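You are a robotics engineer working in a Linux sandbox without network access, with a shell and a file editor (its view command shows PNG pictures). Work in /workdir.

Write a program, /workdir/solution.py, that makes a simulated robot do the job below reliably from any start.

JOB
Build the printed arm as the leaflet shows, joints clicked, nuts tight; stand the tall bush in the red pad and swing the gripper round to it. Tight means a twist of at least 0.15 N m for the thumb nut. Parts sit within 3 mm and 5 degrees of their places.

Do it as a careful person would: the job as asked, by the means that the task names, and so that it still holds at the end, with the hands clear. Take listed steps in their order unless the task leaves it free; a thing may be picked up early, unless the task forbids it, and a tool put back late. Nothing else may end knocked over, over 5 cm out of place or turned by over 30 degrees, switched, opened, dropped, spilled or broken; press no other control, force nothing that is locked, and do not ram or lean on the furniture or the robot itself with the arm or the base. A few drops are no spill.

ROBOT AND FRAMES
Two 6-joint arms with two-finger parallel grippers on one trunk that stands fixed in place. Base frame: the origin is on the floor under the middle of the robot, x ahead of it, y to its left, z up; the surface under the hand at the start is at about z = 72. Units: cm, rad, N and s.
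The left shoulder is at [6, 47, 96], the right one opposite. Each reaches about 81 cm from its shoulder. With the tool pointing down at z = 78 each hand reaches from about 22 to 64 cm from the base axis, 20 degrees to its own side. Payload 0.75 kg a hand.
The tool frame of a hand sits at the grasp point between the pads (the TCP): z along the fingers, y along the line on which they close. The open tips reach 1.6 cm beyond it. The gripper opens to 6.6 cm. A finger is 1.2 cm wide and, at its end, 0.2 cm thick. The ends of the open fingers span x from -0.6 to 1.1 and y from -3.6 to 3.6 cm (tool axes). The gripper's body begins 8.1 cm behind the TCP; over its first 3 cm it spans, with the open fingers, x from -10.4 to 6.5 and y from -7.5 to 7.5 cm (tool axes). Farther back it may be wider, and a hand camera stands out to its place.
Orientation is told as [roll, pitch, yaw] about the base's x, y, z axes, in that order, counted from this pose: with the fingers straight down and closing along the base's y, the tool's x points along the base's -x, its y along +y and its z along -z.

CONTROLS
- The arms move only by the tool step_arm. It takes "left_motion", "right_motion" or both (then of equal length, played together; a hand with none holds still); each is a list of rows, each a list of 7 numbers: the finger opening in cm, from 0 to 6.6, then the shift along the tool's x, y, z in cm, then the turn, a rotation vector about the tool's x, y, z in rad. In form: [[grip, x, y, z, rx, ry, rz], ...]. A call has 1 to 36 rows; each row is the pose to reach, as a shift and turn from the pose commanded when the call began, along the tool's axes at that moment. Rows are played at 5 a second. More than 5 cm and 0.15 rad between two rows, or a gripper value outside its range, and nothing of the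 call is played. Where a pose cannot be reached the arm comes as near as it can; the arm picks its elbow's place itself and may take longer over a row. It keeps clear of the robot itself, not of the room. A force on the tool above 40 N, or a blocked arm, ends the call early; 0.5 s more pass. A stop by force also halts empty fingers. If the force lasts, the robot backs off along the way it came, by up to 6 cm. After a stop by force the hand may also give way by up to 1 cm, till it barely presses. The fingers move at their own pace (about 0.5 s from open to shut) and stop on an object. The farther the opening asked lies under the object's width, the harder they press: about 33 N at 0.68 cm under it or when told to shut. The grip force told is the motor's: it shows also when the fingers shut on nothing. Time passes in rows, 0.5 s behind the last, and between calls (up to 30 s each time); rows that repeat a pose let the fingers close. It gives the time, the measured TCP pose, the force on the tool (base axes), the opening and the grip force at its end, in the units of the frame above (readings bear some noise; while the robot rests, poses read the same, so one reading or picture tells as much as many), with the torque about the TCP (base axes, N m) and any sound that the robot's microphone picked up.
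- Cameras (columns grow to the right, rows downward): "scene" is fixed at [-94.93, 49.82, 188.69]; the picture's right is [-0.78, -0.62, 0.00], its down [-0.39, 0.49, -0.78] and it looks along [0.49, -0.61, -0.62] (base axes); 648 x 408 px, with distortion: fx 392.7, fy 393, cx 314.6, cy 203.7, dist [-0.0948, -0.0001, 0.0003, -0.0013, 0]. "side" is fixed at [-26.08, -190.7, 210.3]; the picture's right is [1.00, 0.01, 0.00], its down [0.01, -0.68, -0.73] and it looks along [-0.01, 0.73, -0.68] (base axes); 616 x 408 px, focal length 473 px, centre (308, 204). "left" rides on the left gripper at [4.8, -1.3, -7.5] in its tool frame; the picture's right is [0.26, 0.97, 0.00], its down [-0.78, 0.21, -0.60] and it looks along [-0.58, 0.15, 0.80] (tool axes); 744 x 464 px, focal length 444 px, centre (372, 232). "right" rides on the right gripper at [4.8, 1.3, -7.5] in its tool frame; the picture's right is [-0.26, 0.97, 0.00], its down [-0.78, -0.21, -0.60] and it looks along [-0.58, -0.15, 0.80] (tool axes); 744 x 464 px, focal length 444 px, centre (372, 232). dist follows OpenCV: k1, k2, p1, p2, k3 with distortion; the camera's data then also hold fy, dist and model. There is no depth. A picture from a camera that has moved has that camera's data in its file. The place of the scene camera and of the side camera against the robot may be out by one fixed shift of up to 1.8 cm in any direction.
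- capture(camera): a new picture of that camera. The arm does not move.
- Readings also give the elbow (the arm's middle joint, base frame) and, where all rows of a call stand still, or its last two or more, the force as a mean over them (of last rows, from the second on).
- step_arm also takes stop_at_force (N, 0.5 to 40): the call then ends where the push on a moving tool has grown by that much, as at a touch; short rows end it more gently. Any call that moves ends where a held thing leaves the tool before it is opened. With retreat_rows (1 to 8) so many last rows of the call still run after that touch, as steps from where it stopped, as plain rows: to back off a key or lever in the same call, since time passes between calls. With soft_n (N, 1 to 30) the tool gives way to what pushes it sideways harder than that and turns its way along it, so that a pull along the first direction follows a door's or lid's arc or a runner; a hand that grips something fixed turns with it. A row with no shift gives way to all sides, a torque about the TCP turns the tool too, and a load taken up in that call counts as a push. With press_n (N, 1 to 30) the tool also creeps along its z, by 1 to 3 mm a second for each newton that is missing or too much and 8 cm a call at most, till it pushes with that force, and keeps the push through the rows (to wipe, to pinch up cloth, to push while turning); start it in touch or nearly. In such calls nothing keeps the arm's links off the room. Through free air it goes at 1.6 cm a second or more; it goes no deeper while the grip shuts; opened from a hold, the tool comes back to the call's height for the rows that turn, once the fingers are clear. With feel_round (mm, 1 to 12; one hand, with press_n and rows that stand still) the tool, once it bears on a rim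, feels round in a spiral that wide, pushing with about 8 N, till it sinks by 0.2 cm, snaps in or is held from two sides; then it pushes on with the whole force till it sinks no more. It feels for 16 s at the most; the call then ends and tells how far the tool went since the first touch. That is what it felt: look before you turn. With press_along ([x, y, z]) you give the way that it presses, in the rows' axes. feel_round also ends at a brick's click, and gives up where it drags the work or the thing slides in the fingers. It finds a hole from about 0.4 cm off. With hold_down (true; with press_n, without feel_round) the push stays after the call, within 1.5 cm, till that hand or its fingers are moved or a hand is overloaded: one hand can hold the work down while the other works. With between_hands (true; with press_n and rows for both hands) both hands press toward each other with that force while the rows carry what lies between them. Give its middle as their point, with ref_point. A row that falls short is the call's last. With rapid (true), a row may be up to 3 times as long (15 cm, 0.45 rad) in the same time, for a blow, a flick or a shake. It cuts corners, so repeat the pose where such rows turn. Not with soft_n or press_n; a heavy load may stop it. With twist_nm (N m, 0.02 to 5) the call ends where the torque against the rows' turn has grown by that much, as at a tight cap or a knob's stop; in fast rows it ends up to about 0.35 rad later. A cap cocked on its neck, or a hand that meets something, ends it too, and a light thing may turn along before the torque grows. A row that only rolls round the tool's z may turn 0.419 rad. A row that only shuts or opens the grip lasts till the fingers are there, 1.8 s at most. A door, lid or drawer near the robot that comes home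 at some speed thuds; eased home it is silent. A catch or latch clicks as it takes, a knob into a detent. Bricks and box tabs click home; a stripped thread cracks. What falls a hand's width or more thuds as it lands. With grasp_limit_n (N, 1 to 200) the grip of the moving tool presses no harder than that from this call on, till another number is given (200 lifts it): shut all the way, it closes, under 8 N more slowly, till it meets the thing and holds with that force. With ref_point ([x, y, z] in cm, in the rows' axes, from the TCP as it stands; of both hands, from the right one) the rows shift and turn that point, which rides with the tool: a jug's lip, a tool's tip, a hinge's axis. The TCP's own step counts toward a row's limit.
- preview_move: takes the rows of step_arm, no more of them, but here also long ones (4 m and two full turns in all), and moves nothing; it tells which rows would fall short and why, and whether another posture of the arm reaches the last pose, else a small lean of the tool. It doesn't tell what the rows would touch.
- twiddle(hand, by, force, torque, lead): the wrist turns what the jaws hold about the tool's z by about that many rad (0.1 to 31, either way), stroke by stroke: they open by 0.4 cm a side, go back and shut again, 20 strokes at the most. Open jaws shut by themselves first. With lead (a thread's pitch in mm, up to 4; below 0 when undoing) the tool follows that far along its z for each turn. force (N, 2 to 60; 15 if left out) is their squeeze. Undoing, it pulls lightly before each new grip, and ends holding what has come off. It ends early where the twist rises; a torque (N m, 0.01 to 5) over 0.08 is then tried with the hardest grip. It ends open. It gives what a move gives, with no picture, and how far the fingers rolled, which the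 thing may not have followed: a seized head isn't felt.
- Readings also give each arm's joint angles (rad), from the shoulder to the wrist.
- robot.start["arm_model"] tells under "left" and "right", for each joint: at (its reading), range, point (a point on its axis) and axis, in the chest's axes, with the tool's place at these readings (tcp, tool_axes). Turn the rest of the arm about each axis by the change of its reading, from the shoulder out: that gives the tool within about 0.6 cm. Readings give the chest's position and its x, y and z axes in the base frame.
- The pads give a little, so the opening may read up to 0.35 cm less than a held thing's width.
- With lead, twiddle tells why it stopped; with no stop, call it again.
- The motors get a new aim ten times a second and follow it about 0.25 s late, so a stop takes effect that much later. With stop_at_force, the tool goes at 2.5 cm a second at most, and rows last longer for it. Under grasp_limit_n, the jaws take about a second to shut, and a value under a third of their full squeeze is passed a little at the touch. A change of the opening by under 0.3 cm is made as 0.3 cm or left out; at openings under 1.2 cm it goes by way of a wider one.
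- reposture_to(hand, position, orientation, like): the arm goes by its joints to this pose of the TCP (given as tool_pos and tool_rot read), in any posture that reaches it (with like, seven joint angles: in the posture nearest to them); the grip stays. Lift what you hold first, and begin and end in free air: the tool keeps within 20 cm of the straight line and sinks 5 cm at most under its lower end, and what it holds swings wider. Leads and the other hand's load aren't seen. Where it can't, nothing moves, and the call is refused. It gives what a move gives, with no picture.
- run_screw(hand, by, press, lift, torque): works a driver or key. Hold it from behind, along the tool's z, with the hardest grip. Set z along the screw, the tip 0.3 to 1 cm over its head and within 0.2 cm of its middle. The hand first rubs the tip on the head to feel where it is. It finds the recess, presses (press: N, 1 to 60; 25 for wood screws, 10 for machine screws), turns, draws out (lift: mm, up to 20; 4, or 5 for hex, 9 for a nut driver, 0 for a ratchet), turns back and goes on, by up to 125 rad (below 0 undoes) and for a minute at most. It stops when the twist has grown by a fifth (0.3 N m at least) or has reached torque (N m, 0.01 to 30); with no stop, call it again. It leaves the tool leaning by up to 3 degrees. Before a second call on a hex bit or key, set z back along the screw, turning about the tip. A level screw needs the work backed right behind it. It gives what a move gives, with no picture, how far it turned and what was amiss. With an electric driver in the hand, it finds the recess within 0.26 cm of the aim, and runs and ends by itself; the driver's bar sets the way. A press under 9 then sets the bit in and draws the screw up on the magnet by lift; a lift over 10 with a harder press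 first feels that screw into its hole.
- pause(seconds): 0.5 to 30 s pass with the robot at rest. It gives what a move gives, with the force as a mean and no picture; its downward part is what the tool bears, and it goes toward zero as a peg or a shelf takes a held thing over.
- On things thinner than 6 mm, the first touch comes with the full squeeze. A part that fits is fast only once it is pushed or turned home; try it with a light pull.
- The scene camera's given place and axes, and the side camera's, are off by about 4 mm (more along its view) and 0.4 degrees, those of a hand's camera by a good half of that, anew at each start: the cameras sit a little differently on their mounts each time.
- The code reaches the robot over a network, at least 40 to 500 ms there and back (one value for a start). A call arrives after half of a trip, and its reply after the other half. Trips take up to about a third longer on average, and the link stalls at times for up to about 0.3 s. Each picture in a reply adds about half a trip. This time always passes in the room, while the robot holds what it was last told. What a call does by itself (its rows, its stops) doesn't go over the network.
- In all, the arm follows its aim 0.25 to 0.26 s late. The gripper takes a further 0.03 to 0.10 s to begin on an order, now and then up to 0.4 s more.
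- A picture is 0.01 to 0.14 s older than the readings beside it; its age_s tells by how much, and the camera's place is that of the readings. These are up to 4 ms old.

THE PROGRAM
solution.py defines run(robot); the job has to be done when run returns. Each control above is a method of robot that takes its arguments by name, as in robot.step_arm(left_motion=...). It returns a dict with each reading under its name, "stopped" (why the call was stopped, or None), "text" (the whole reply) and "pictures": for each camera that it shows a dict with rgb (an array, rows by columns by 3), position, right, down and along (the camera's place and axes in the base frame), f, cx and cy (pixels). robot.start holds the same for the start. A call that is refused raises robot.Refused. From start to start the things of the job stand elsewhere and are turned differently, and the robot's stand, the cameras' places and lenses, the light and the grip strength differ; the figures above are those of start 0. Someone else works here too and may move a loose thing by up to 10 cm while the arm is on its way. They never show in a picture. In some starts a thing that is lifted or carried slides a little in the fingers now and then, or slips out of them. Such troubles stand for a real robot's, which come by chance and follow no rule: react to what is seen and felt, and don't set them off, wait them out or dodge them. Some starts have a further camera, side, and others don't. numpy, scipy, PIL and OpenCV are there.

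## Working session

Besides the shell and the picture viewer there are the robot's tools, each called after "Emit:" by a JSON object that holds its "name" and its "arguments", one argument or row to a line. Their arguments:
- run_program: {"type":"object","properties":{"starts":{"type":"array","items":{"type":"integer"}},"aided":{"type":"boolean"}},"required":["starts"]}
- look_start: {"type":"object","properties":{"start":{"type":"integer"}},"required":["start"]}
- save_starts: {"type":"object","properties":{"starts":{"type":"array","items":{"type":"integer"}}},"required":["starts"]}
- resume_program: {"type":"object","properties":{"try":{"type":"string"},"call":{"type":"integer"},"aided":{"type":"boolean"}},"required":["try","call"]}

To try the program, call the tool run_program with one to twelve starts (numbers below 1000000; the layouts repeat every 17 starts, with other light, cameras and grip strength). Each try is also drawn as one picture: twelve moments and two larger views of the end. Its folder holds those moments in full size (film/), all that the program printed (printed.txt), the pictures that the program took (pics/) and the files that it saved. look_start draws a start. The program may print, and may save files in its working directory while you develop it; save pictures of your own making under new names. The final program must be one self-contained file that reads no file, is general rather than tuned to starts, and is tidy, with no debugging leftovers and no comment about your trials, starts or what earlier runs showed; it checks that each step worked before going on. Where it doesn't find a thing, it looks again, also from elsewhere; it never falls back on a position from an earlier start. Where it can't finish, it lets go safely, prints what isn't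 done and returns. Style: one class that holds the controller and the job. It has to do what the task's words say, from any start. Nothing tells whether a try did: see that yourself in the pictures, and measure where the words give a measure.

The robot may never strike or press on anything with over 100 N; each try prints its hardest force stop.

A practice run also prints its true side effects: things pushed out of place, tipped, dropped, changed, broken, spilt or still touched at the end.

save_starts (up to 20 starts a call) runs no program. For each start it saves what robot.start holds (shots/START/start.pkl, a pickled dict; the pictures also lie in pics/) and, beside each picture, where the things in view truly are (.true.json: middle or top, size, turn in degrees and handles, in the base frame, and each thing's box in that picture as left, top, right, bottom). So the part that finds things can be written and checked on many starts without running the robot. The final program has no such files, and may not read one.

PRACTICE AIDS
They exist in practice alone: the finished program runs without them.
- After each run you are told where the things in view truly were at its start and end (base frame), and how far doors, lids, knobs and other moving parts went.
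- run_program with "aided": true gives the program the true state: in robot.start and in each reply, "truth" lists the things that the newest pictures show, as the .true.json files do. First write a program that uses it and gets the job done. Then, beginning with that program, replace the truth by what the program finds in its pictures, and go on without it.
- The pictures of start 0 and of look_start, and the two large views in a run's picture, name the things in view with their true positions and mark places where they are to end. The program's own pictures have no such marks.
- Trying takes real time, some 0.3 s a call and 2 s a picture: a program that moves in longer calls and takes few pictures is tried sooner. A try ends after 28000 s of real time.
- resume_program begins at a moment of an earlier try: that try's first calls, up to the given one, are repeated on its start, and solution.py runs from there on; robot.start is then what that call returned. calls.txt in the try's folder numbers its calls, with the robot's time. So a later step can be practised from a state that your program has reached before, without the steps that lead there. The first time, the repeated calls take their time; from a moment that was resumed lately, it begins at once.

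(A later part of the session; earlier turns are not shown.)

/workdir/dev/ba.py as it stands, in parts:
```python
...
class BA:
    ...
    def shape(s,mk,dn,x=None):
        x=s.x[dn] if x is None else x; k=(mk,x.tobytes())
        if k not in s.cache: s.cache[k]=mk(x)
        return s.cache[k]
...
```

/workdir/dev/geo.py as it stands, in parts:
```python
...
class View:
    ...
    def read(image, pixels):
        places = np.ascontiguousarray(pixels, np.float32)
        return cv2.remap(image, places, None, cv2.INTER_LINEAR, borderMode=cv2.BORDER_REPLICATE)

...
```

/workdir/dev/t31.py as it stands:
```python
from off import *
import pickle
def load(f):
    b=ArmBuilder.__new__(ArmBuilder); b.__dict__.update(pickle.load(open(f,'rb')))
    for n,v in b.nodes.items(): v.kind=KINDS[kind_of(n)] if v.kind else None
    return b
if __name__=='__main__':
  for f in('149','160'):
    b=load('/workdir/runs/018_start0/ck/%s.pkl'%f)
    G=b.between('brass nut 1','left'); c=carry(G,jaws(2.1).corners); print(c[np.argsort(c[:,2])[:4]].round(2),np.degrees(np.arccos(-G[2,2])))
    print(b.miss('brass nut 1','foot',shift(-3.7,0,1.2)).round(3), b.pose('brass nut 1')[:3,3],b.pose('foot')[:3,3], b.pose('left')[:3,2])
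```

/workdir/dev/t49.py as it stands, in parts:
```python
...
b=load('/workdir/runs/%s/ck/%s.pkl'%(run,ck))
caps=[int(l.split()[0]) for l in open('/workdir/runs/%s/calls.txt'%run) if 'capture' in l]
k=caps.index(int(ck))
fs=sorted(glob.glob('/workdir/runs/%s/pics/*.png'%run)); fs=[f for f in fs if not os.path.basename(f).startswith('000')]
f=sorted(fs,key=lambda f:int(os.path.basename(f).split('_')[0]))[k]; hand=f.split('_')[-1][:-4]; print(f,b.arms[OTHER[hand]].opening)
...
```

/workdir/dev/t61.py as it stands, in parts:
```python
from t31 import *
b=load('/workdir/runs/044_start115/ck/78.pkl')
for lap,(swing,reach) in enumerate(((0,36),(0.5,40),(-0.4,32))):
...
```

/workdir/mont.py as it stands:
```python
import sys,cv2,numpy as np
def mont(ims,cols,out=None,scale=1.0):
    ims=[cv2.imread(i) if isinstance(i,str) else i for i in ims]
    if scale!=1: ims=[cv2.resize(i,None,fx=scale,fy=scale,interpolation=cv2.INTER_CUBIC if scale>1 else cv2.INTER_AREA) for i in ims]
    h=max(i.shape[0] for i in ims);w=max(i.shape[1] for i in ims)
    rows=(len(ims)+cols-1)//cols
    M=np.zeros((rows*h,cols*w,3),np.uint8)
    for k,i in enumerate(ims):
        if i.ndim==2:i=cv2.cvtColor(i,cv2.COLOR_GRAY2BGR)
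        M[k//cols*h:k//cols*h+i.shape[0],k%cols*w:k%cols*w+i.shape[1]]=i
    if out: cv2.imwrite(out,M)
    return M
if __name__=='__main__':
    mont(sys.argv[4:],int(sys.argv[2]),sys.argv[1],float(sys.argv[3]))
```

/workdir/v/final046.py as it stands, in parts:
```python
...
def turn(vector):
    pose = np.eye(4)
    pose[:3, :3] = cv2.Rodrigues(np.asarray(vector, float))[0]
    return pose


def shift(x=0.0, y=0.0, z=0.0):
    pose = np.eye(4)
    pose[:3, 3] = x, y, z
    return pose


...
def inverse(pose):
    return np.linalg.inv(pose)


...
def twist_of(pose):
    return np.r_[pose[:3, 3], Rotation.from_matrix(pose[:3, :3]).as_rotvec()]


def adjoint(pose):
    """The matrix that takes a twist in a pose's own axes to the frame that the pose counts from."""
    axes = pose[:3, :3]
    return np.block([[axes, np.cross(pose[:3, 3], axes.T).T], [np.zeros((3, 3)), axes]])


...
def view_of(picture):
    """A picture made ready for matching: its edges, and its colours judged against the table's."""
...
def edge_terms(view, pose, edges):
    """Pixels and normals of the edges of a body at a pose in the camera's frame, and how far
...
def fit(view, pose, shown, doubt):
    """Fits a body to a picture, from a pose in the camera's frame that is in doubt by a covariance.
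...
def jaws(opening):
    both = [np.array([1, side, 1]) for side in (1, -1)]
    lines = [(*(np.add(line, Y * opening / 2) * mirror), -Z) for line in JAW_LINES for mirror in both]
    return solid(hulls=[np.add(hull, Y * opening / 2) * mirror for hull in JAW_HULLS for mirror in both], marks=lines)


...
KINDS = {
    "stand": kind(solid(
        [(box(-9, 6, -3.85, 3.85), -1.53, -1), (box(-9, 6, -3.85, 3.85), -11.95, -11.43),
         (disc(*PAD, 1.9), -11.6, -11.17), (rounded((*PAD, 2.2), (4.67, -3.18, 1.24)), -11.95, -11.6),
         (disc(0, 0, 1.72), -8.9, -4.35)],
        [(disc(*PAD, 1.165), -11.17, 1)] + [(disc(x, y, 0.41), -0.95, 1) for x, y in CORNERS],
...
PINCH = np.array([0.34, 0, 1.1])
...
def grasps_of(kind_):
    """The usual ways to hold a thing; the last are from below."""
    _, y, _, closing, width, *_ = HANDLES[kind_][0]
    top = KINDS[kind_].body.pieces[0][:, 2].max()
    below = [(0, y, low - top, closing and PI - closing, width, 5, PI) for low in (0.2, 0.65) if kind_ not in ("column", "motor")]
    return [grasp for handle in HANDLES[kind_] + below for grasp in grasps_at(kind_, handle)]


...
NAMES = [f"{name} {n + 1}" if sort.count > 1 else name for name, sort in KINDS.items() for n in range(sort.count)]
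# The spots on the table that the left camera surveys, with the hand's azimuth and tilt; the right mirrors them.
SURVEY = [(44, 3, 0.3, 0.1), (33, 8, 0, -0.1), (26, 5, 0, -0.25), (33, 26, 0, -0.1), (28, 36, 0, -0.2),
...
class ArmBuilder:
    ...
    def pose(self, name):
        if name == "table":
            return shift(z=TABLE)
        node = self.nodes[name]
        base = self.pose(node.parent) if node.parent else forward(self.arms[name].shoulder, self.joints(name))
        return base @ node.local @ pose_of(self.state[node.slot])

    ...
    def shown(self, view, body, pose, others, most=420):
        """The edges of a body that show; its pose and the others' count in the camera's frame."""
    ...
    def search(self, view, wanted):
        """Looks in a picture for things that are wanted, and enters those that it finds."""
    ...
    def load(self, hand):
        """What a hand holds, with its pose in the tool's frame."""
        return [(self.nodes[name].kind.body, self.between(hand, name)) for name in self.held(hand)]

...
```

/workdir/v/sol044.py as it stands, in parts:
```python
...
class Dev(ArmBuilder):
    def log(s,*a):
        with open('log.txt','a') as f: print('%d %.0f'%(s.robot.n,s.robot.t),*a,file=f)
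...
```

```bash
cd /workdir/runs/046_start120/pics; python /workdir/mont.py /workdir/v/m.png 3 0.62 662_*.png 664_*.png 672_*.png 674_*.png 681_*.png 684_*.png 687_*.png 689_*.png 691_*.png; for n in 672 674 681 684 687; do python -c "
import json,glob;d=json.load(open(glob.glob('${n}_*.json')[0]));print($n,d['position'],d['along'])"; done
```

```text
681 [43.39, 1.37, 90.52] [0.8807, 0.3608, -0.3067][ WARN:0@0.011] global loadsave.cpp:275 findDecoder imread_('662_*.png'): can't open/read file: check file path/integrity
[ WARN:0@0.011] global loadsave.cpp:275 findDecoder imread_('664_*.png'): can't open/read file: check file path/integrity
[ WARN:0@0.011] global loadsave.cpp:275 findDecoder imread_('672_*.png'): can't open/read file: check file path/integrity
[ WARN:0@0.011] global loadsave.cpp:275 findDecoder imread_('674_*.png'): can't open/read file: check file path/integrity
[ WARN:0@0.025] global loadsave.cpp:275 findDecoder imread_('684_*.png'): can't open/read file: check file path/integrity
[ WARN:0@0.025] global loadsave.cpp:275 findDecoder imread_('687_*.png'): can't open/read file: check file path/integrity
[ WARN:0@0.025] global loadsave.cpp:275 findDecoder imread_('689_*.png'): can't open/read file: check file path/integrity
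[ WARN:0@0.025] global loadsave.cpp:275 findDecoder imread_('691_*.png'): can't open/read file: check file path/integrity
Traceback (most recent call last):
  File "/workdir/mont.py", line 14, in <module>
    mont(sys.argv[4:],int(sys.argv[2]),sys.argv[1],float(sys.argv[3]))
    ~~~~^^^^^^^^^^^^^^^^^^^^^^^^^^^^^^^^^^^^^^^^^^^^^^^^^^^^^^^^^^^^^^
  File "/workdir/mont.py", line 4, in mont
    if scale!=1: ims=[cv2.resize(i,None,fx=scale,fy=scale,interpolation=cv2.INTER_CUBIC if scale>1 else cv2.INTER_AREA) for i in ims]
                      ~~~~~~~~~~^^^^^^^^^^^^^^^^^^^^^^^^^^^^^^^^^^^^^^^^^^^^^^^^^^^^^^^^^^^^^^^^^^^^^^^^^^^^^^^^^^^^^^^
cv2.error: OpenCV(4.12.0) /io/opencv/modules/imgproc/src/resize.cpp:4208: error: (-215:Assertion failed) !ssize.empty() in function 'resize'

Traceback (most recent call last):
  File "<string>", line 2, in <module>
    import json,glob;d=json.load(open(glob.glob('672_*.json')[0]));print(672,d['position'],d['along'])
                                      ~~~~~~~~~~~~~~~~~~~~~~~^^^
IndexError: list index out of range
Traceback (most recent call last):
  File "<string>", line 2, in <module>
    import json,glob;d=json.load(open(glob.glob('674_*.json')[0]));print(674,d['position'],d['along'])
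                                      ~~~~~~~~~~~~~~~~~~~~~~~^^^
IndexError: list index out of range
Traceback (most recent call last):
  File "<string>", line 2, in <module>
    import json,glob;d=json.load(open(glob.glob('684_*.json')[0]));print(684,d['position'],d['along'])
                                      ~~~~~~~~~~~~~~~~~~~~~~~^^^
IndexError: list index out of range
Traceback (most recent call last):
  File "<string>", line 2, in <module>
    import json,glob;d=json.load(open(glob.glob('687_*.json')[0]));print(687,d['position'],d['along'])
                                      ~~~~~~~~~~~~~~~~~~~~~~~^^^
IndexError: list index out of range
```

View /workdir/v/m.png

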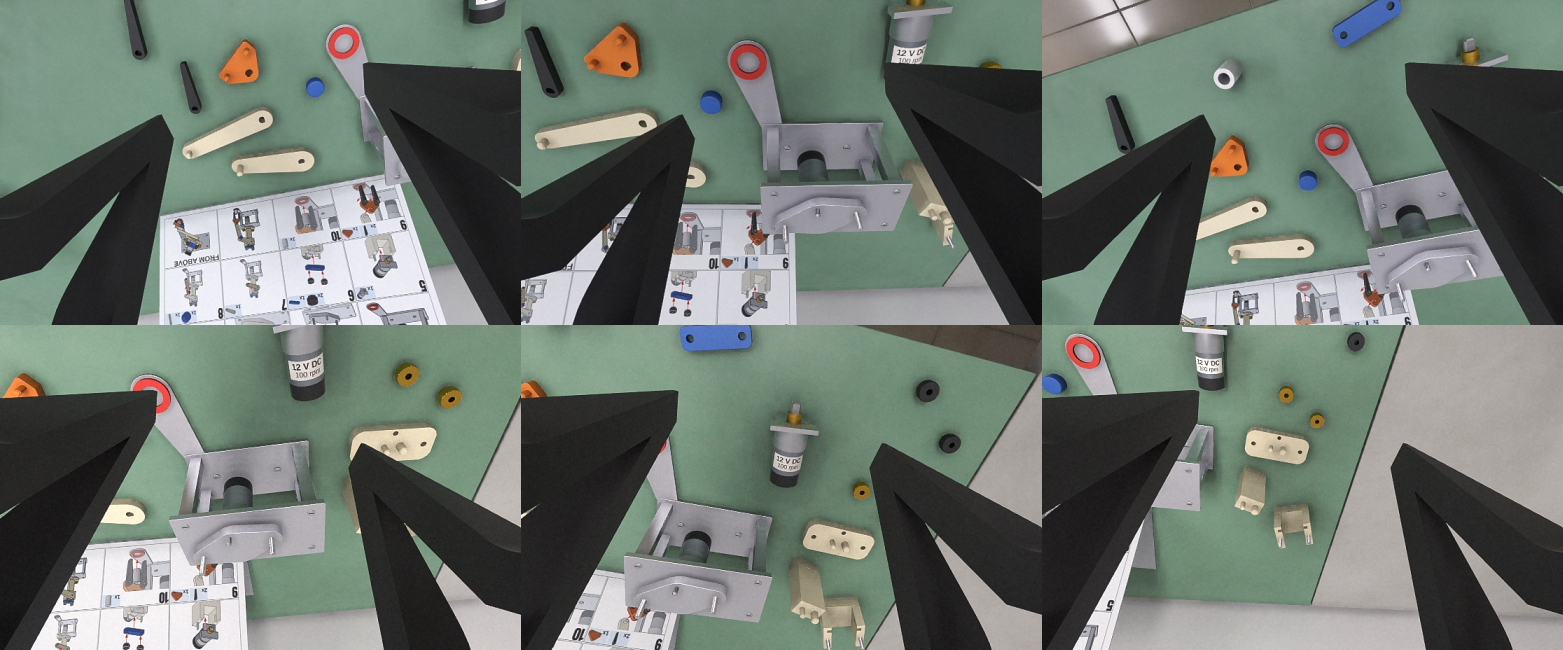

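```bash
cd /workdir; cat > dev/shots.py <<'E'
# python dev/shots.py RUN t0 t1 [cols scale]: montage of the pictures taken between two robot times
import sys,glob,os,json,cv2,numpy as np
r='/workdir/runs/'+sys.argv[1]; t0,t1=map(float,sys.argv[2:4]); cols=int(sys.argv[4]) if len(sys.argv)>4 else 3; sc=float(sys.argv[5]) if len(sys.argv)>5 else .62
caps=[l.split() for l in open(r+'/calls.txt') if 'capture' in l]
pics=sorted((p for p in glob.glob(r+'/pics/*.png') if not os.path.basename(p).startswith('000')),key=lambda p:int(os.path.basename(p).split('_')[0]))
print(len(caps),len(pics)); ims=[]
for c,p in zip(caps,pics):
    if t0<=float(c[1])<=t1:
        d=json.load(open(p[:-3]+'json')); print(c[0],c[1],os.path.basename(p),d['position'],np.round(d['along'],2))
        im=cv2.resize(cv2.imread(p),None,fx=sc,fy=sc,interpolation=cv2.INTER_AREA); cv2.putText(im,'%s %s'%(c[1],os.path.basename(p)[:-4]),(4,16),0,.55,(0,0,255),2); ims.append(im)
while len(ims)%cols: ims.append(0*ims[0])
cv2.imwrite('/workdir/v/m.png',np.vstack([np.hstack(ims[i:i+cols]) for i in range(0,len(ims),cols)]))
E
python dev/shots.py 046_start120 1030 1072
```

```text
431 431
662 1032.3 717_left.png [56.05, 19.84, 87.64] [ 0.8  -0.59 -0.11]
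664 1034.7 719_left.png [58.59, 17.64, 84.25] [ 0.8  -0.59 -0.11]
672 1043.2 727_left.png [59.25, 16.64, 85.46] [ 0.79 -0.59 -0.12]
674 1047.3 729_left.png [32.77, 23.71, 85.79] [-0.15 -0.98 -0.09]
681 1054.3 737_left.png [32.69, 23.48, 84.84] [-0.16 -0.98 -0.08]
684 1057.3 740_left.png [33.64, 26.38, 87.18] [-0.16 -0.98 -0.09]
687 1064.1 743_right.png [27.29, -5.14, 103.94] [ 0.61 -0.01 -0.79]
689 1066.4 745_right.png [23.59, -4.97, 106.68] [ 0.42 -0.2  -0.88]
691 1070.8 747_right.png [21.88, -2.0, 108.17] [ 0.29 -0.2  -0.94]
```

View /workdir/v/m.png

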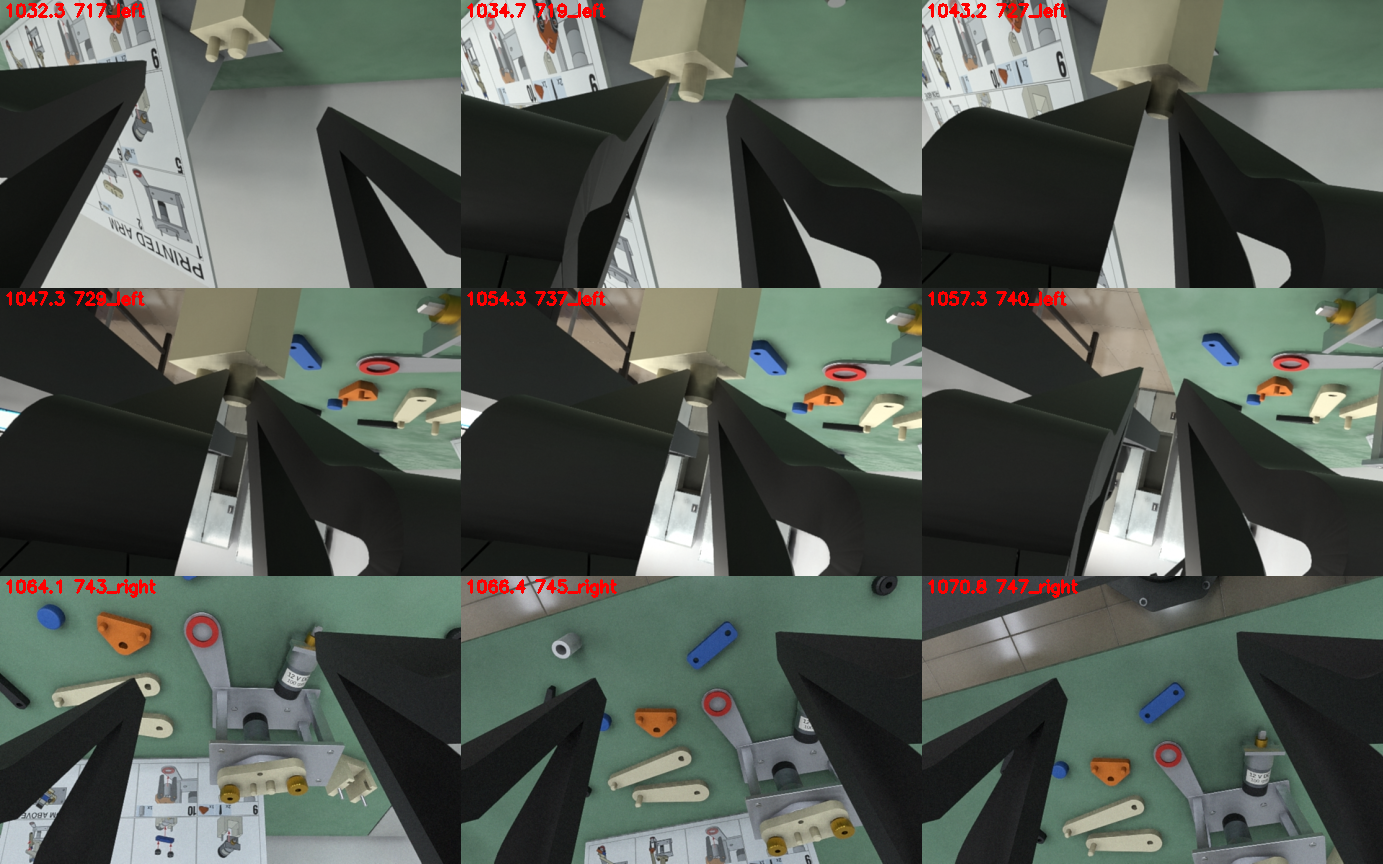

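```bash
cd /workdir/dev; cat off.py | head -30; cat > t64.py <<'E'
from t31 import *
import json
R='/workdir/runs/046_start120/pics/'
b=load('/workdir/runs/044_start115/ck/78.pkl')
def V(n):
    d=json.load(open(R+n+'.json')); d['rgb']=cv2.imread(R+n+'.png')[:,:,::-1]
    d.setdefault('f',d.get('focal_px',444)); d.setdefault('cx',372); d.setdefault('cy',232); return view_of(d),d
v,d=V('727_left'); print(d.keys())
body=KINDS['column'].body
mount=b.nodes['left camera'].local
G=[g for g in grasps_of('column') if g.width==1.0]
own=(jaws(0.9),inverse(mount),0.06)
def tryfit(v,start,sig):
    return fit(v,start,lambda p:b.shown(v,body,p,[own]),sig)
ims=[]
best=None
for n in('727_left','729_left','737_left'):
    v,d=V(n); res=[]
    pin=inverse(mount)@shift(*PINCH)
    if best is None: starts=[inverse(mount)@inverse(g.pose) for g in G]
    else: starts=[pin@turn(a*Y)@inverse(pin)@best@shift(-.9,0,0)@turn(c*Z)@shift(.9,0,0) for a in np.arange(-.5,.51,.1) for c in np.arange(-.4,.41,.1)]
    for s in starts:
        ax=adjoint(inverse(s)@pin); r=tryfit(v,s,ax*np.square([.2,.15,.2,.04,.06,.05])@ax.T)
        if r: res.append(r)
    res.sort(key=lambda r:-r.score*np.sqrt(len(r.edges))); r=res[0]
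    if best is None: best=r.pose
    W=v.told@r.pose
    print(n,[round(x.score,2) for x in res[:5]],len(r.edges),'base',W[:3,3].round(1),'axis',W[:3,2].round(2),'tilt',np.degrees(np.arccos(W[2,2])).round(1),'in pinch',(twist_of(inverse(pin)@r.pose@inverse(best)@pin)*[10,10,10,57,57,57]).round(1))
    im=np.ascontiguousarray(d['rgb'][:,:,::-1])
    for p in edge_terms(v,r.pose,r.edges)[0]: cv2.circle(im,tuple(p.round().astype(int)),1,(255,0,255),-1)
    ims.append(im[:260,200:560])
cv2.imwrite('/workdir/v/m.png',cv2.resize(np.hstack(ims),None,fx=1.4,fy=1.4))
E
python t64.py
```

```text
# offline replay helpers
import sys,json,pickle,glob,time,cv2,numpy as np
sys.path.insert(0,'/workdir')
exec(compile(''.join(open('/workdir/src/p%d.py'%i).read() for i in range(1,10) if glob.glob('/workdir/src/p%d.py'%i)),'sol','exec'))
np.set_printoptions(linewidth=200,suppress=True,precision=2)
def loadpic(p):
    c=json.load(open(p[:-4]+'.json')); c['rgb']=cv2.imread(p)[:,:,::-1].copy(); return c
class Fake:
    def __init__(s,start): s.start=start; s.next=None
    def capture(s,camera): return {'pictures':{camera:s.next}}
def overlay(view,results,S=1):
    im=cv2.resize(np.clip(view.smooth,0,255).astype(np.uint8)[:,:,::-1].copy(),None,fx=S,fy=S,interpolation=cv2.INTER_CUBIC)
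    for name,r in results:
        if r is None: continue
        px,n,_=edge_terms(view,r.pose,r.edges); o,w=match(view,px,n,1.0)
        for p,ww in zip(px,w): cv2.circle(im,tuple(np.round(((p+.5)*S-.5)*16).astype(int)),12,(255,0,255) if ww>.25 else (0,255,255),-1,cv2.LINE_AA,4)
        cv2.putText(im,'%s %.2f'%(name,r.score),tuple((np.clip(px.mean(0),[0,12],[650,460])*S).astype(int)),0,0.45,(0,0,255),1,cv2.LINE_AA)
    return im
dict_keys(['position', 'right', 'down', 'along', 'f', 'cx', 'cy', 'age_s', 'rgb'])
727_left [np.float64(0.56), np.float64(0.56), np.float64(0.56), np.float64(0.53), np.float64(0.3)] 134 base [66.4  9.9 74.1] axis [0.04 0.02 1.  ] tilt 2.7 in pinch [-0.  0.  0.  0. -0.  0.]
729_left [np.float64(0.51), np.float64(0.51), np.float64(0.51), np.float64(0.51), np.float64(0.51)] 136 base [30.3 13.8 74.7] axis [0.03 0.01 1.  ] tilt 1.7 in pinch [ 0.3 -0.2 -0.3 -0.5 -0.6 -0.2]
737_left [np.float64(0.58), np.float64(0.58), np.float64(0.58), np.float64(0.58), np.float64(0.58)] 136 base [30.  13.6 73.8] axis [0.04 0.01 1.  ] tilt 2.4 in pinch [ 0.3 -0.2 -0.4  0.2 -0.1 -0.3]
```

View /workdir/v/m.png

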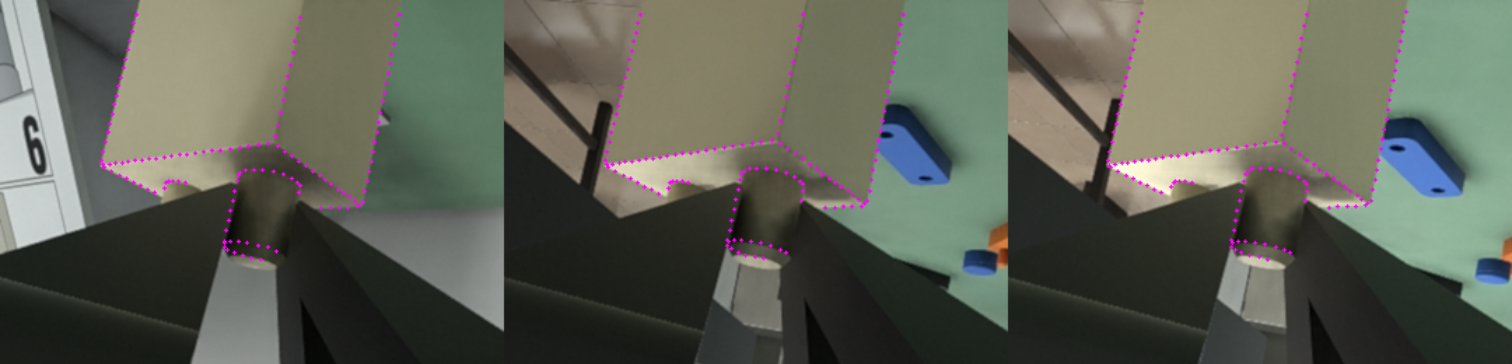

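```bash
cd /workdir; python dev/shots.py 046_start120 125 228 5 0.42 | cut -c1-70 | head -40
```

```text
431 431
74 125.7 092_right.png [33.21, -7.65, 91.96] [ 0.96  0.24 -0.14]
77 128.9 095_left.png [47.97, 11.29, 90.62] [ 0.42 -0.84 -0.36]
78 129.2 096_right.png [33.21, -7.64, 91.94] [ 0.96  0.24 -0.14]
81 137.0 100_left.png [40.86, 27.79, 81.29] [ 0.01 -0.98 -0.2 ]
83 139.5 102_left.png [40.54, 25.14, 77.75] [ 0.02 -0.98 -0.2 ]
92 148.7 113_left.png [40.12, 24.04, 79.38] [ 0.01 -0.98 -0.2 ]
98 163.1 120_left.png [37.79, 25.44, 81.16] [-0.61 -0.76 -0.2 ]
100 165.5 122_left.png [35.64, 23.73, 78.06] [-0.61 -0.77 -0.2 ]
108 182.5 132_left.png [38.36, 25.97, 79.69] [-0.63 -0.77 -0.1 ]
110 184.9 134_left.png [35.69, 23.69, 76.97] [-0.63 -0.77 -0.1 ]
121 204.7 147_left.png [33.45, 28.24, 80.96] [-0.29 -0.93 -0.21]
124 214.5 151_left.png [38.47, 20.98, 81.1] [-0.83 -0.51 -0.21]
126 216.7 153_left.png [35.74, 19.72, 77.97] [-0.83 -0.51 -0.2 ]
135 225.6 162_left.png [34.66, 19.44, 79.71] [-0.83 -0.52 -0.21]
```

View /workdir/v/m.png

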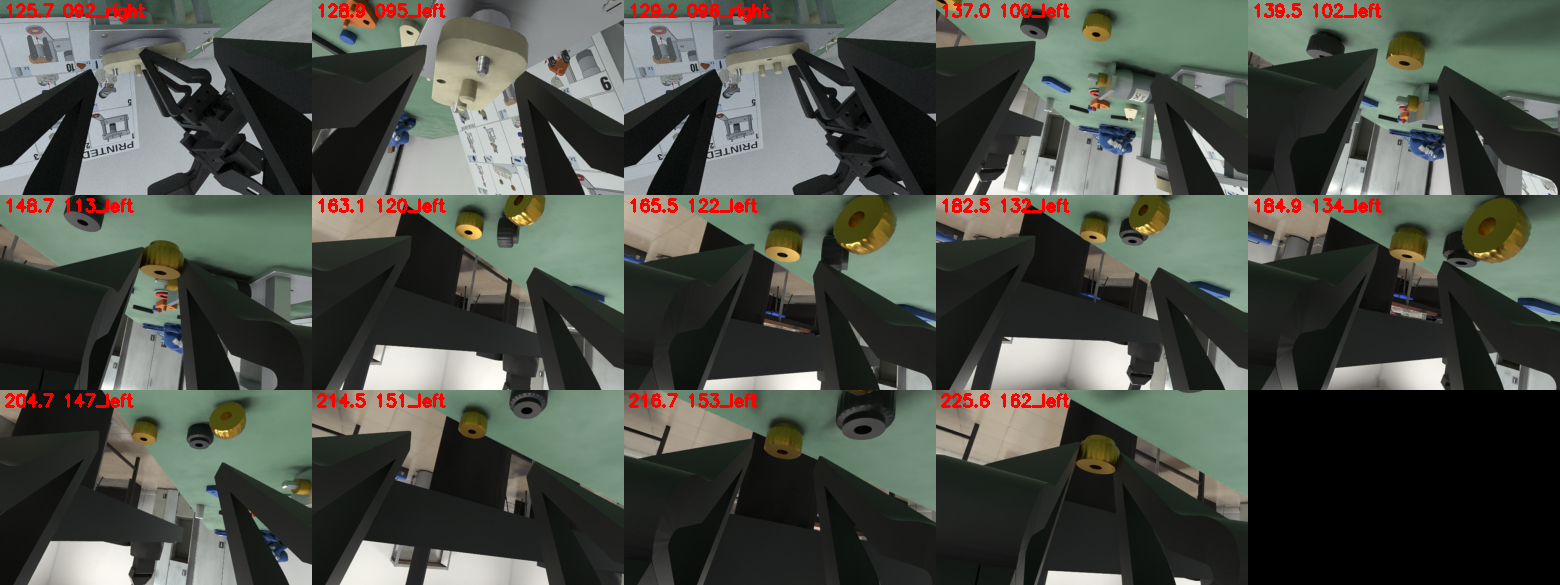

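```bash
cd /workdir; python dev/shots.py 046_start127 3165 3260 4 0.5 | cut -c1-70 | head -40
```

```text
392 392
1762 3168.1 1838_right.png [33.12, -4.14, 79.46] [ 0.91 -0.29 -0.3 ]
1764 3170.5 1840_right.png [32.93, -4.51, 80.07] [ 0.91 -0.3  -0.3 ]
1772 3181.9 1849_right.png [32.93, -4.27, 79.04] [ 0.91 -0.29 -0.29]
1775 3185.9 1852_right.png [30.55, -3.83, 81.96] [ 0.91 -0.3  -0.3 ]
1778 3197.1 1855_left.png [38.26, -2.34, 98.02] [ 0.73 -0.03 -0.68]
1780 3200.0 1857_left.png [42.13, -1.58, 97.79] [ 0.74 -0.04 -0.67]
1788 3211.0 1865_left.png [43.71, -1.11, 97.53] [ 0.75 -0.03 -0.67]
1790 3214.6 1867_left.png [43.78, 0.77, 97.37] [ 0.71 -0.21 -0.67]
1792 3218.1 1869_left.png [44.23, 2.63, 97.18] [ 0.63 -0.37 -0.68]
1795 3228.2 1872_right.png [39.52, -16.31, 91.75] [ 0.02  0.38 -0.92]
1796 3229.0 1873_left.png [44.87, 3.9, 97.04] [ 0.55 -0.47 -0.69]
1797 3230.4 1874_right.png [39.48, -16.32, 91.7] [ 0.02  0.38 -0.92]
1799 3233.1 1876_left.png [45.3, 4.54, 96.93] [ 0.5  -0.52 -0.69]
1800 3234.1 1877_right.png [39.47, -16.34, 91.66] [ 0.01  0.38 -0.92]
1803 3238.8 1880_left.png [40.04, 7.57, 97.73] [ 0.5  -0.52 -0.7 ]
1804 3239.8 1881_right.png [39.37, -16.35, 91.59] [ 0.01  0.38 -0.93]
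1805 3240.7 1882_left.png [40.02, 7.59, 97.75] [ 0.5  -0.52 -0.7 ]
1806 3241.6 1883_right.png [39.36, -16.35, 91.57] [ 0.01  0.38 -0.93]
```

View /workdir/v/m.png

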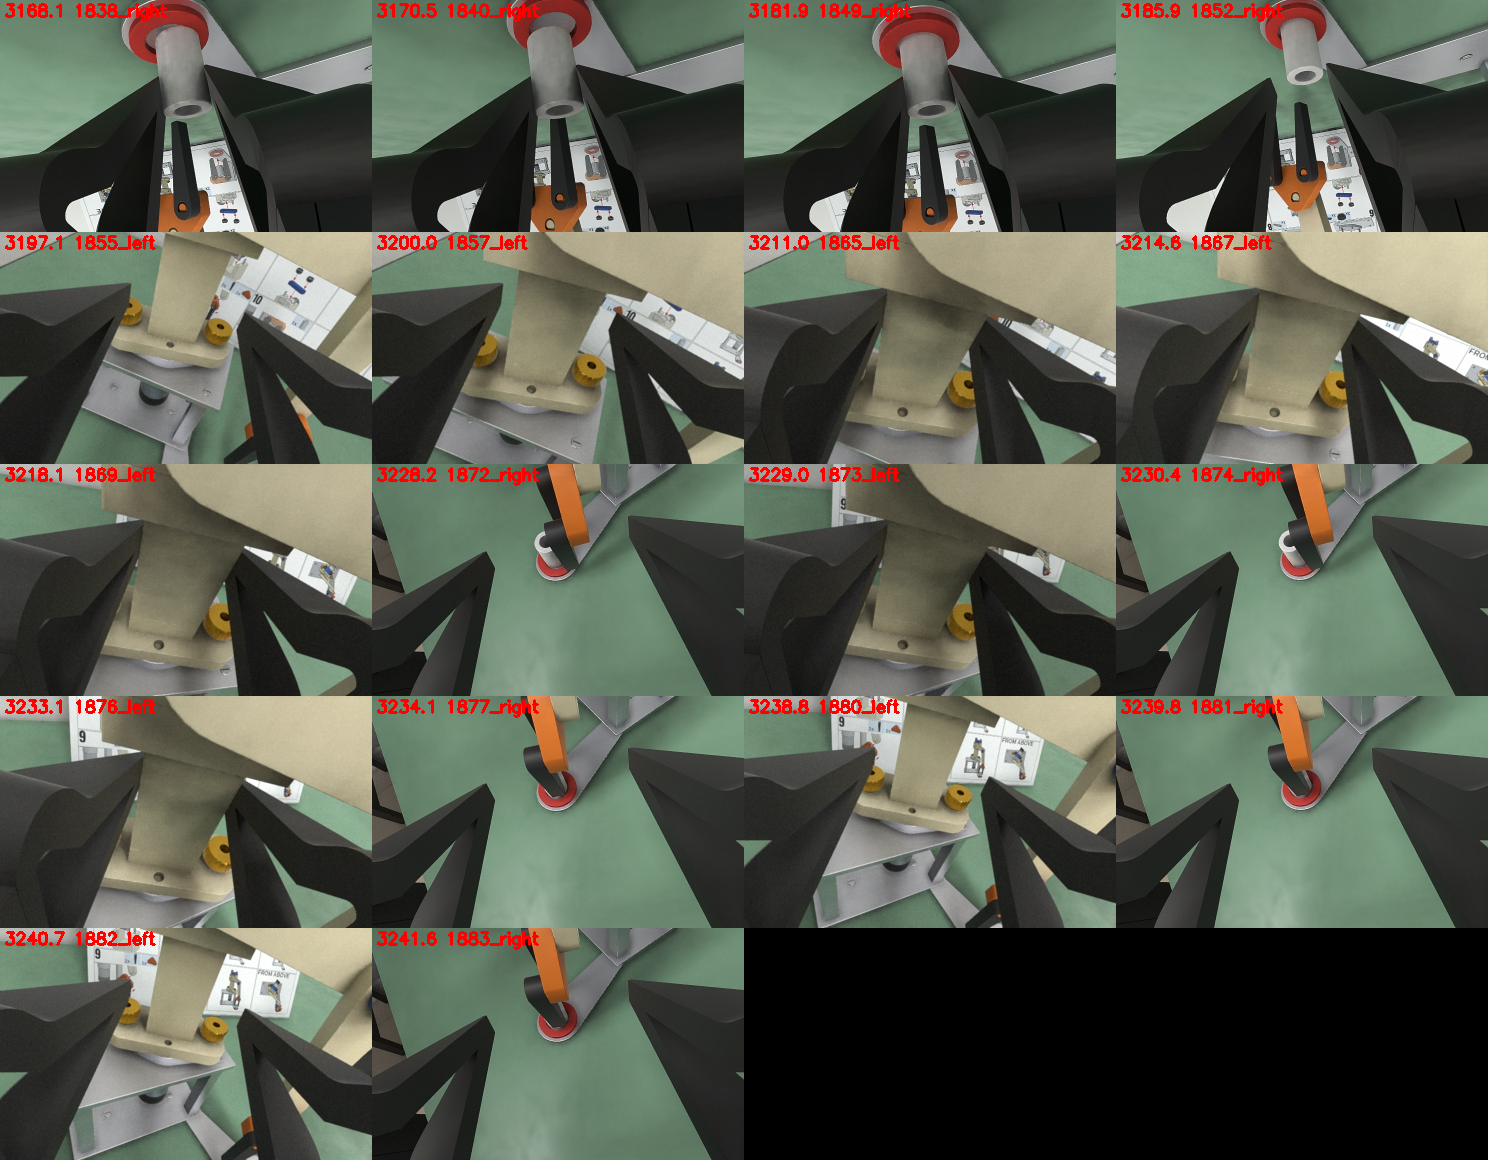

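```bash
cd /workdir; python - <<'E'
import cv2,numpy as np,glob,os
ims=[]
for n in('1872','1874','1877','1883'):
    im=cv2.imread('runs/046_start127/pics/%s_right.png'%n)[60:260,290:460]; ims.append(cv2.resize(im,None,fx=2.3,fy=2.3,interpolation=cv2.INTER_CUBIC))
top=np.hstack(ims)
f=cv2.imread('runs/046_start127/film.png')[600:]; f=cv2.resize(f,(top.shape[1],int(f.shape[0]*top.shape[1]/f.shape[1])))
cv2.imwrite('v/m.png',np.vstack([top,f]))
E
ls runs/046_start127/film
```

```text
00_0s.png
01_86s.png
02_148s.png
03_291s.png
04_563s.png
05_858s.png
06_1059s.png
07_1460s.png
08_1994s.png
09_2587s.png
10_2868s.png
11_3255s.png
```

View /workdir/v/m.png

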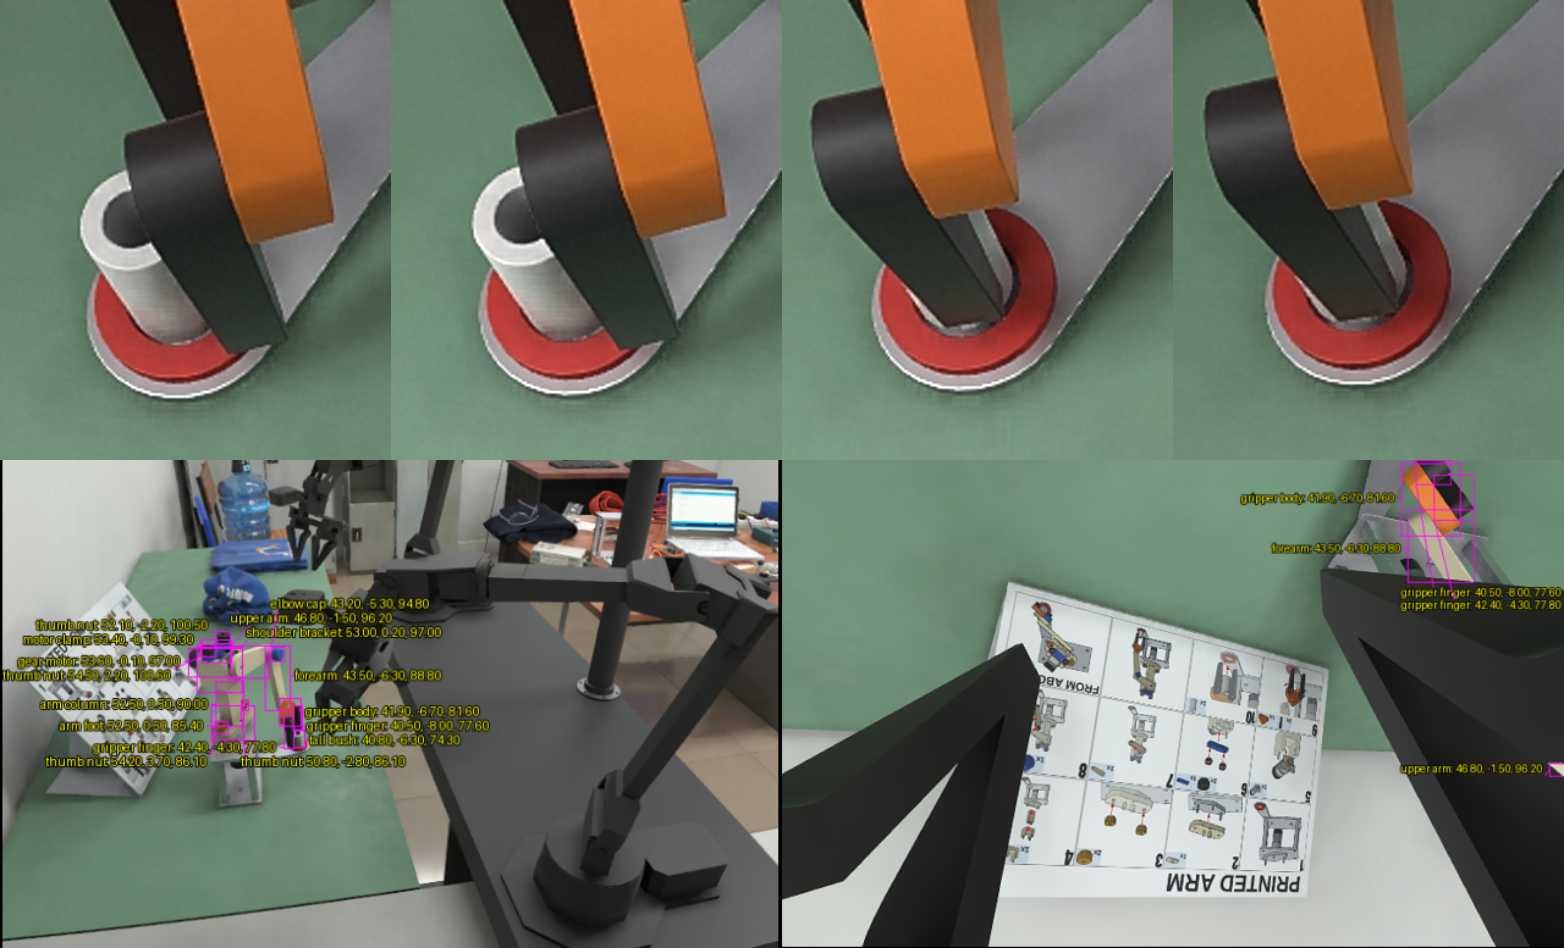

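```bash
cd /workdir; cat > dev/t65.py <<'E'
import re,glob,sys,numpy as np
for pre in sys.argv[1:]:
  for f in sorted(glob.glob('/workdir/runs/%s*/log.txt'%pre)):
    L=open(f).read().split('\n'); out=[]; hub=None; last=None
    for i,l in enumerate(L):
        m=re.search(r' (looked|released) \[([^\]]*)\].* hub (\S+) \[([^\]]*)\] y(\S+) t(\S+)',l)
        if m:
            miss=[float(x) for x in m[2].split()]; c=np.array([float(x) for x in m[4].split(',')])
            if m[1]=='looked': last=miss; continue
            name=L[i+1].split('released ')[-1]
            if name=='foot' and c[2]>80: hub=c
            if c[2]>76 and name in('motor','upper arm','forearm','cap','body','finger 1','finger 2') and hub is not None:
                a=np.radians(-75+float(m[3])); d=c-hub; al=d[0]*np.cos(a)+d[1]*np.sin(a)
                k=4 if name=='motor' else 5
                out.append('%s %+.1f>%+.1f (%.1f %.1f)'%(name[:2],last[k],miss[k],al,c[2]))
    print(f[14:-8][-3:],' '.join(out))
E
python dev/t65.py 044 038 | cut -c1-200
```

```text
105 mo +0.5>+0.5 (0.0 97.0) up -0.2>-0.4 (4.5 96.3) fo +0.2>+0.1 (10.6 89.0) ca -0.2>-0.7 (9.6 95.0) bo +1.1>+1.0 (12.0 81.8) fi +0.0>-0.0 (14.1 78.0) fi -0.2>-0.6 (9.8 77.9)
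106 
107 mo +0.1>-0.0 (0.0 97.0) up -0.8>-1.0 (4.5 96.3) fo -0.8>-0.8 (10.5 89.0) ca -0.2>-0.0 (9.6 95.0) bo +0.4>+0.4 (11.8 81.9) fi -0.1>+0.1 (13.8 78.0) fi +0.8>+0.6 (9.7 78.0)
108 mo +0.4>+0.8 (-0.0 97.0) up -0.4>-0.4 (4.5 96.3) fo -0.0>-0.0 (10.7 89.0) ca -0.4>-0.8 (9.6 94.9) bo +0.1>+0.2 (12.0 81.8) fi -1.1>-1.0 (14.0 77.9) fi -0.3>-0.3 (9.8 77.9)
109 mo +0.9>+0.7 (-0.0 97.0) up -0.2>-0.4 (4.4 96.4) fo -0.9>-0.9 (10.6 89.2) ca -0.6>-0.6 (9.6 95.1)
110 mo +0.5>+0.6 (0.0 97.0) up -1.3>-1.8 (4.5 96.2) fo -1.4>-1.5 (10.2 88.8) ca -0.1>-0.2 (9.4 94.8) bo -0.4>-0.2 (11.2 81.6) fi -0.6>-0.4 (13.0 77.5) fi -0.8>-0.7 (8.8 77.8)
111 mo +0.4>+0.4 (-0.0 97.0) up -0.4>-0.6 (4.5 96.3) fo -0.6>-0.8 (10.6 89.0) ca -0.0>+0.5 (9.7 94.9) bo +0.3>+0.2 (11.7 81.8) fi -0.5>-0.2 (13.8 77.8) fi -0.1>-0.2 (9.6 77.9)
112 mo +0.3>+0.3 (0.0 97.0) up -0.5>-0.6 (4.4 96.3) fo -0.3>-0.4 (10.6 89.0) ca -0.0>-0.2 (9.6 95.0) bo -0.7>-0.5 (11.8 81.8) fi -0.8>-0.6 (13.7 77.9) fi -0.2>-0.3 (9.6 78.0)
113 mo -0.8>-0.6 (-0.0 97.0) up +0.4>+0.2 (4.6 96.3) fo -0.6>-0.7 (10.7 89.1) ca +0.1>-0.4 (9.7 95.1) bo +0.4>+0.5 (12.0 81.9) fi -0.3>-0.6 (14.1 78.0) fi +0.5>+0.3 (9.9 78.0)
114 mo +0.0>+0.2 (-0.0 97.0) up -0.7>-0.7 (4.4 96.3) fo -0.8>-0.8 (10.4 88.9) ca +0.1>+0.5 (9.5 94.9) bo -0.0>+0.1 (11.6 81.7) fi -1.0>-1.1 (13.6 77.8) fi -0.5>-0.4 (9.3 77.9)
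115 mo -0.2>-0.1 (0.1 97.0) up -0.5>-0.5 (4.5 96.3) fo -0.6>-0.7 (10.6 89.0) ca -0.6>-0.5 (9.6 94.9) bo -0.2>-0.2 (11.9 81.8) fi -1.0>-0.8 (13.8 77.8) fi -0.6>-0.6 (9.6 77.9)
116 mo +0.2>+0.4 (-0.1 97.0) up -1.0>-1.4 (4.3 96.3) fo -0.3>-0.3 (10.5 89.1) ca +0.1>+0.3 (9.4 95.0) bo -0.3>-0.3 (11.8 81.9) fi +0.0>+0.3 (13.8 78.0) fi +0.1>-0.1 (9.6 78.0)
t12 mo -0.0>+0.4 (-0.0 97.0) up -1.3>-1.6 (4.4 96.3) fo -0.3>-0.3 (10.5 89.0) ca -0.1>+0.0 (9.5 94.9) bo -0.4>-0.3 (11.7 81.8) fi -0.6>-0.5 (13.7 77.8)
t13 mo -0.1>+0.1 (-0.0 97.0) up -0.2>-1.1 (4.4 96.3) fo -0.6>-0.6 (10.4 88.9) ca -0.2>-0.3 (9.5 94.9) bo -0.1>-0.2 (11.6 81.7) fi -0.7>-0.6 (13.6 77.7) fi -0.8>-0.9 (9.4 77.9)
t14 mo +0.6>+0.0 (-0.0 97.0)
t15 mo +0.7>+0.8 (-0.0 97.0) up -0.5>-0.6 (4.5 96.4) fo -0.1>-0.4 (10.8 89.1) ca +0.3>+0.2 (9.6 95.1) bo +0.8>+0.8 (12.2 82.0) fi -0.1>-0.0 (14.2 78.1) fi -0.1>-0.2 (10.1 78.0)
t16 
t17 mo -0.0>-0.0 (0.0 97.0) up -0.5>-1.0 (4.4 96.3) fo -0.3>-0.4 (10.4 88.9) ca -0.3>-0.0 (9.4 94.9) bo -0.0>-0.1 (11.5 81.7) fi +0.2>+0.0 (13.5 77.7) fi +0.1>+0.2 (9.2 77.8)
t18 mo +0.5>+0.4 (0.1 97.0) up +0.2>-0.2 (4.4 96.3) fo +0.1>+0.1 (10.7 89.1) ca +0.4>+0.9 (9.5 95.0) bo +0.2>+0.3 (12.0 81.9) fi +0.1>-0.0 (14.1 78.0) fi -0.4>-0.5 (9.9 78.0)
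t19 mo +0.1>+0.2 (0.0 97.0) up -0.0>-0.1 (4.4 96.3) fo -0.3>-0.6 (10.6 89.1) ca -0.7>-0.7 (9.5 95.0) bo +0.1>+0.2 (12.0 81.9) fi -0.3>-0.2 (13.9 78.0) fi +0.0>-0.1 (9.7 78.0)
t20 
t21 mo +0.3>+0.7 (-0.0 97.0) up -0.5>-0.3 (4.5 96.3) fo -0.6>-0.6 (10.5 89.0) ca -0.3>-0.3 (9.6 95.0) bo -0.7>-0.7 (11.9 81.8) fi +0.2>+0.2 (13.8 77.9) fi -0.5>-0.4 (9.5 78.0)
t24 mo +1.1>+1.0 (-0.0 97.0) up -0.1>-0.4 (4.4 96.4) fo -1.2>-1.2 (10.5 89.2) ca -0.9>-1.0 (9.6 95.1) bo -0.6>-0.4 (11.9 82.0) fi -1.2>-1.1 (13.8 78.0) fi -0.7>-0.7 (9.6 78.1)
t26 mo +0.6>+1.0 (0.1 97.0) up +0.7>-0.3 (4.6 96.3) fo -0.4>-0.5 (10.7 88.9) ca +0.1>+0.7 (9.8 94.9) bo +0.4>+0.2 (11.9 81.7) fi -0.7>-0.7 (13.9 77.8) fi -0.4>-0.3 (9.8 77.9)
```

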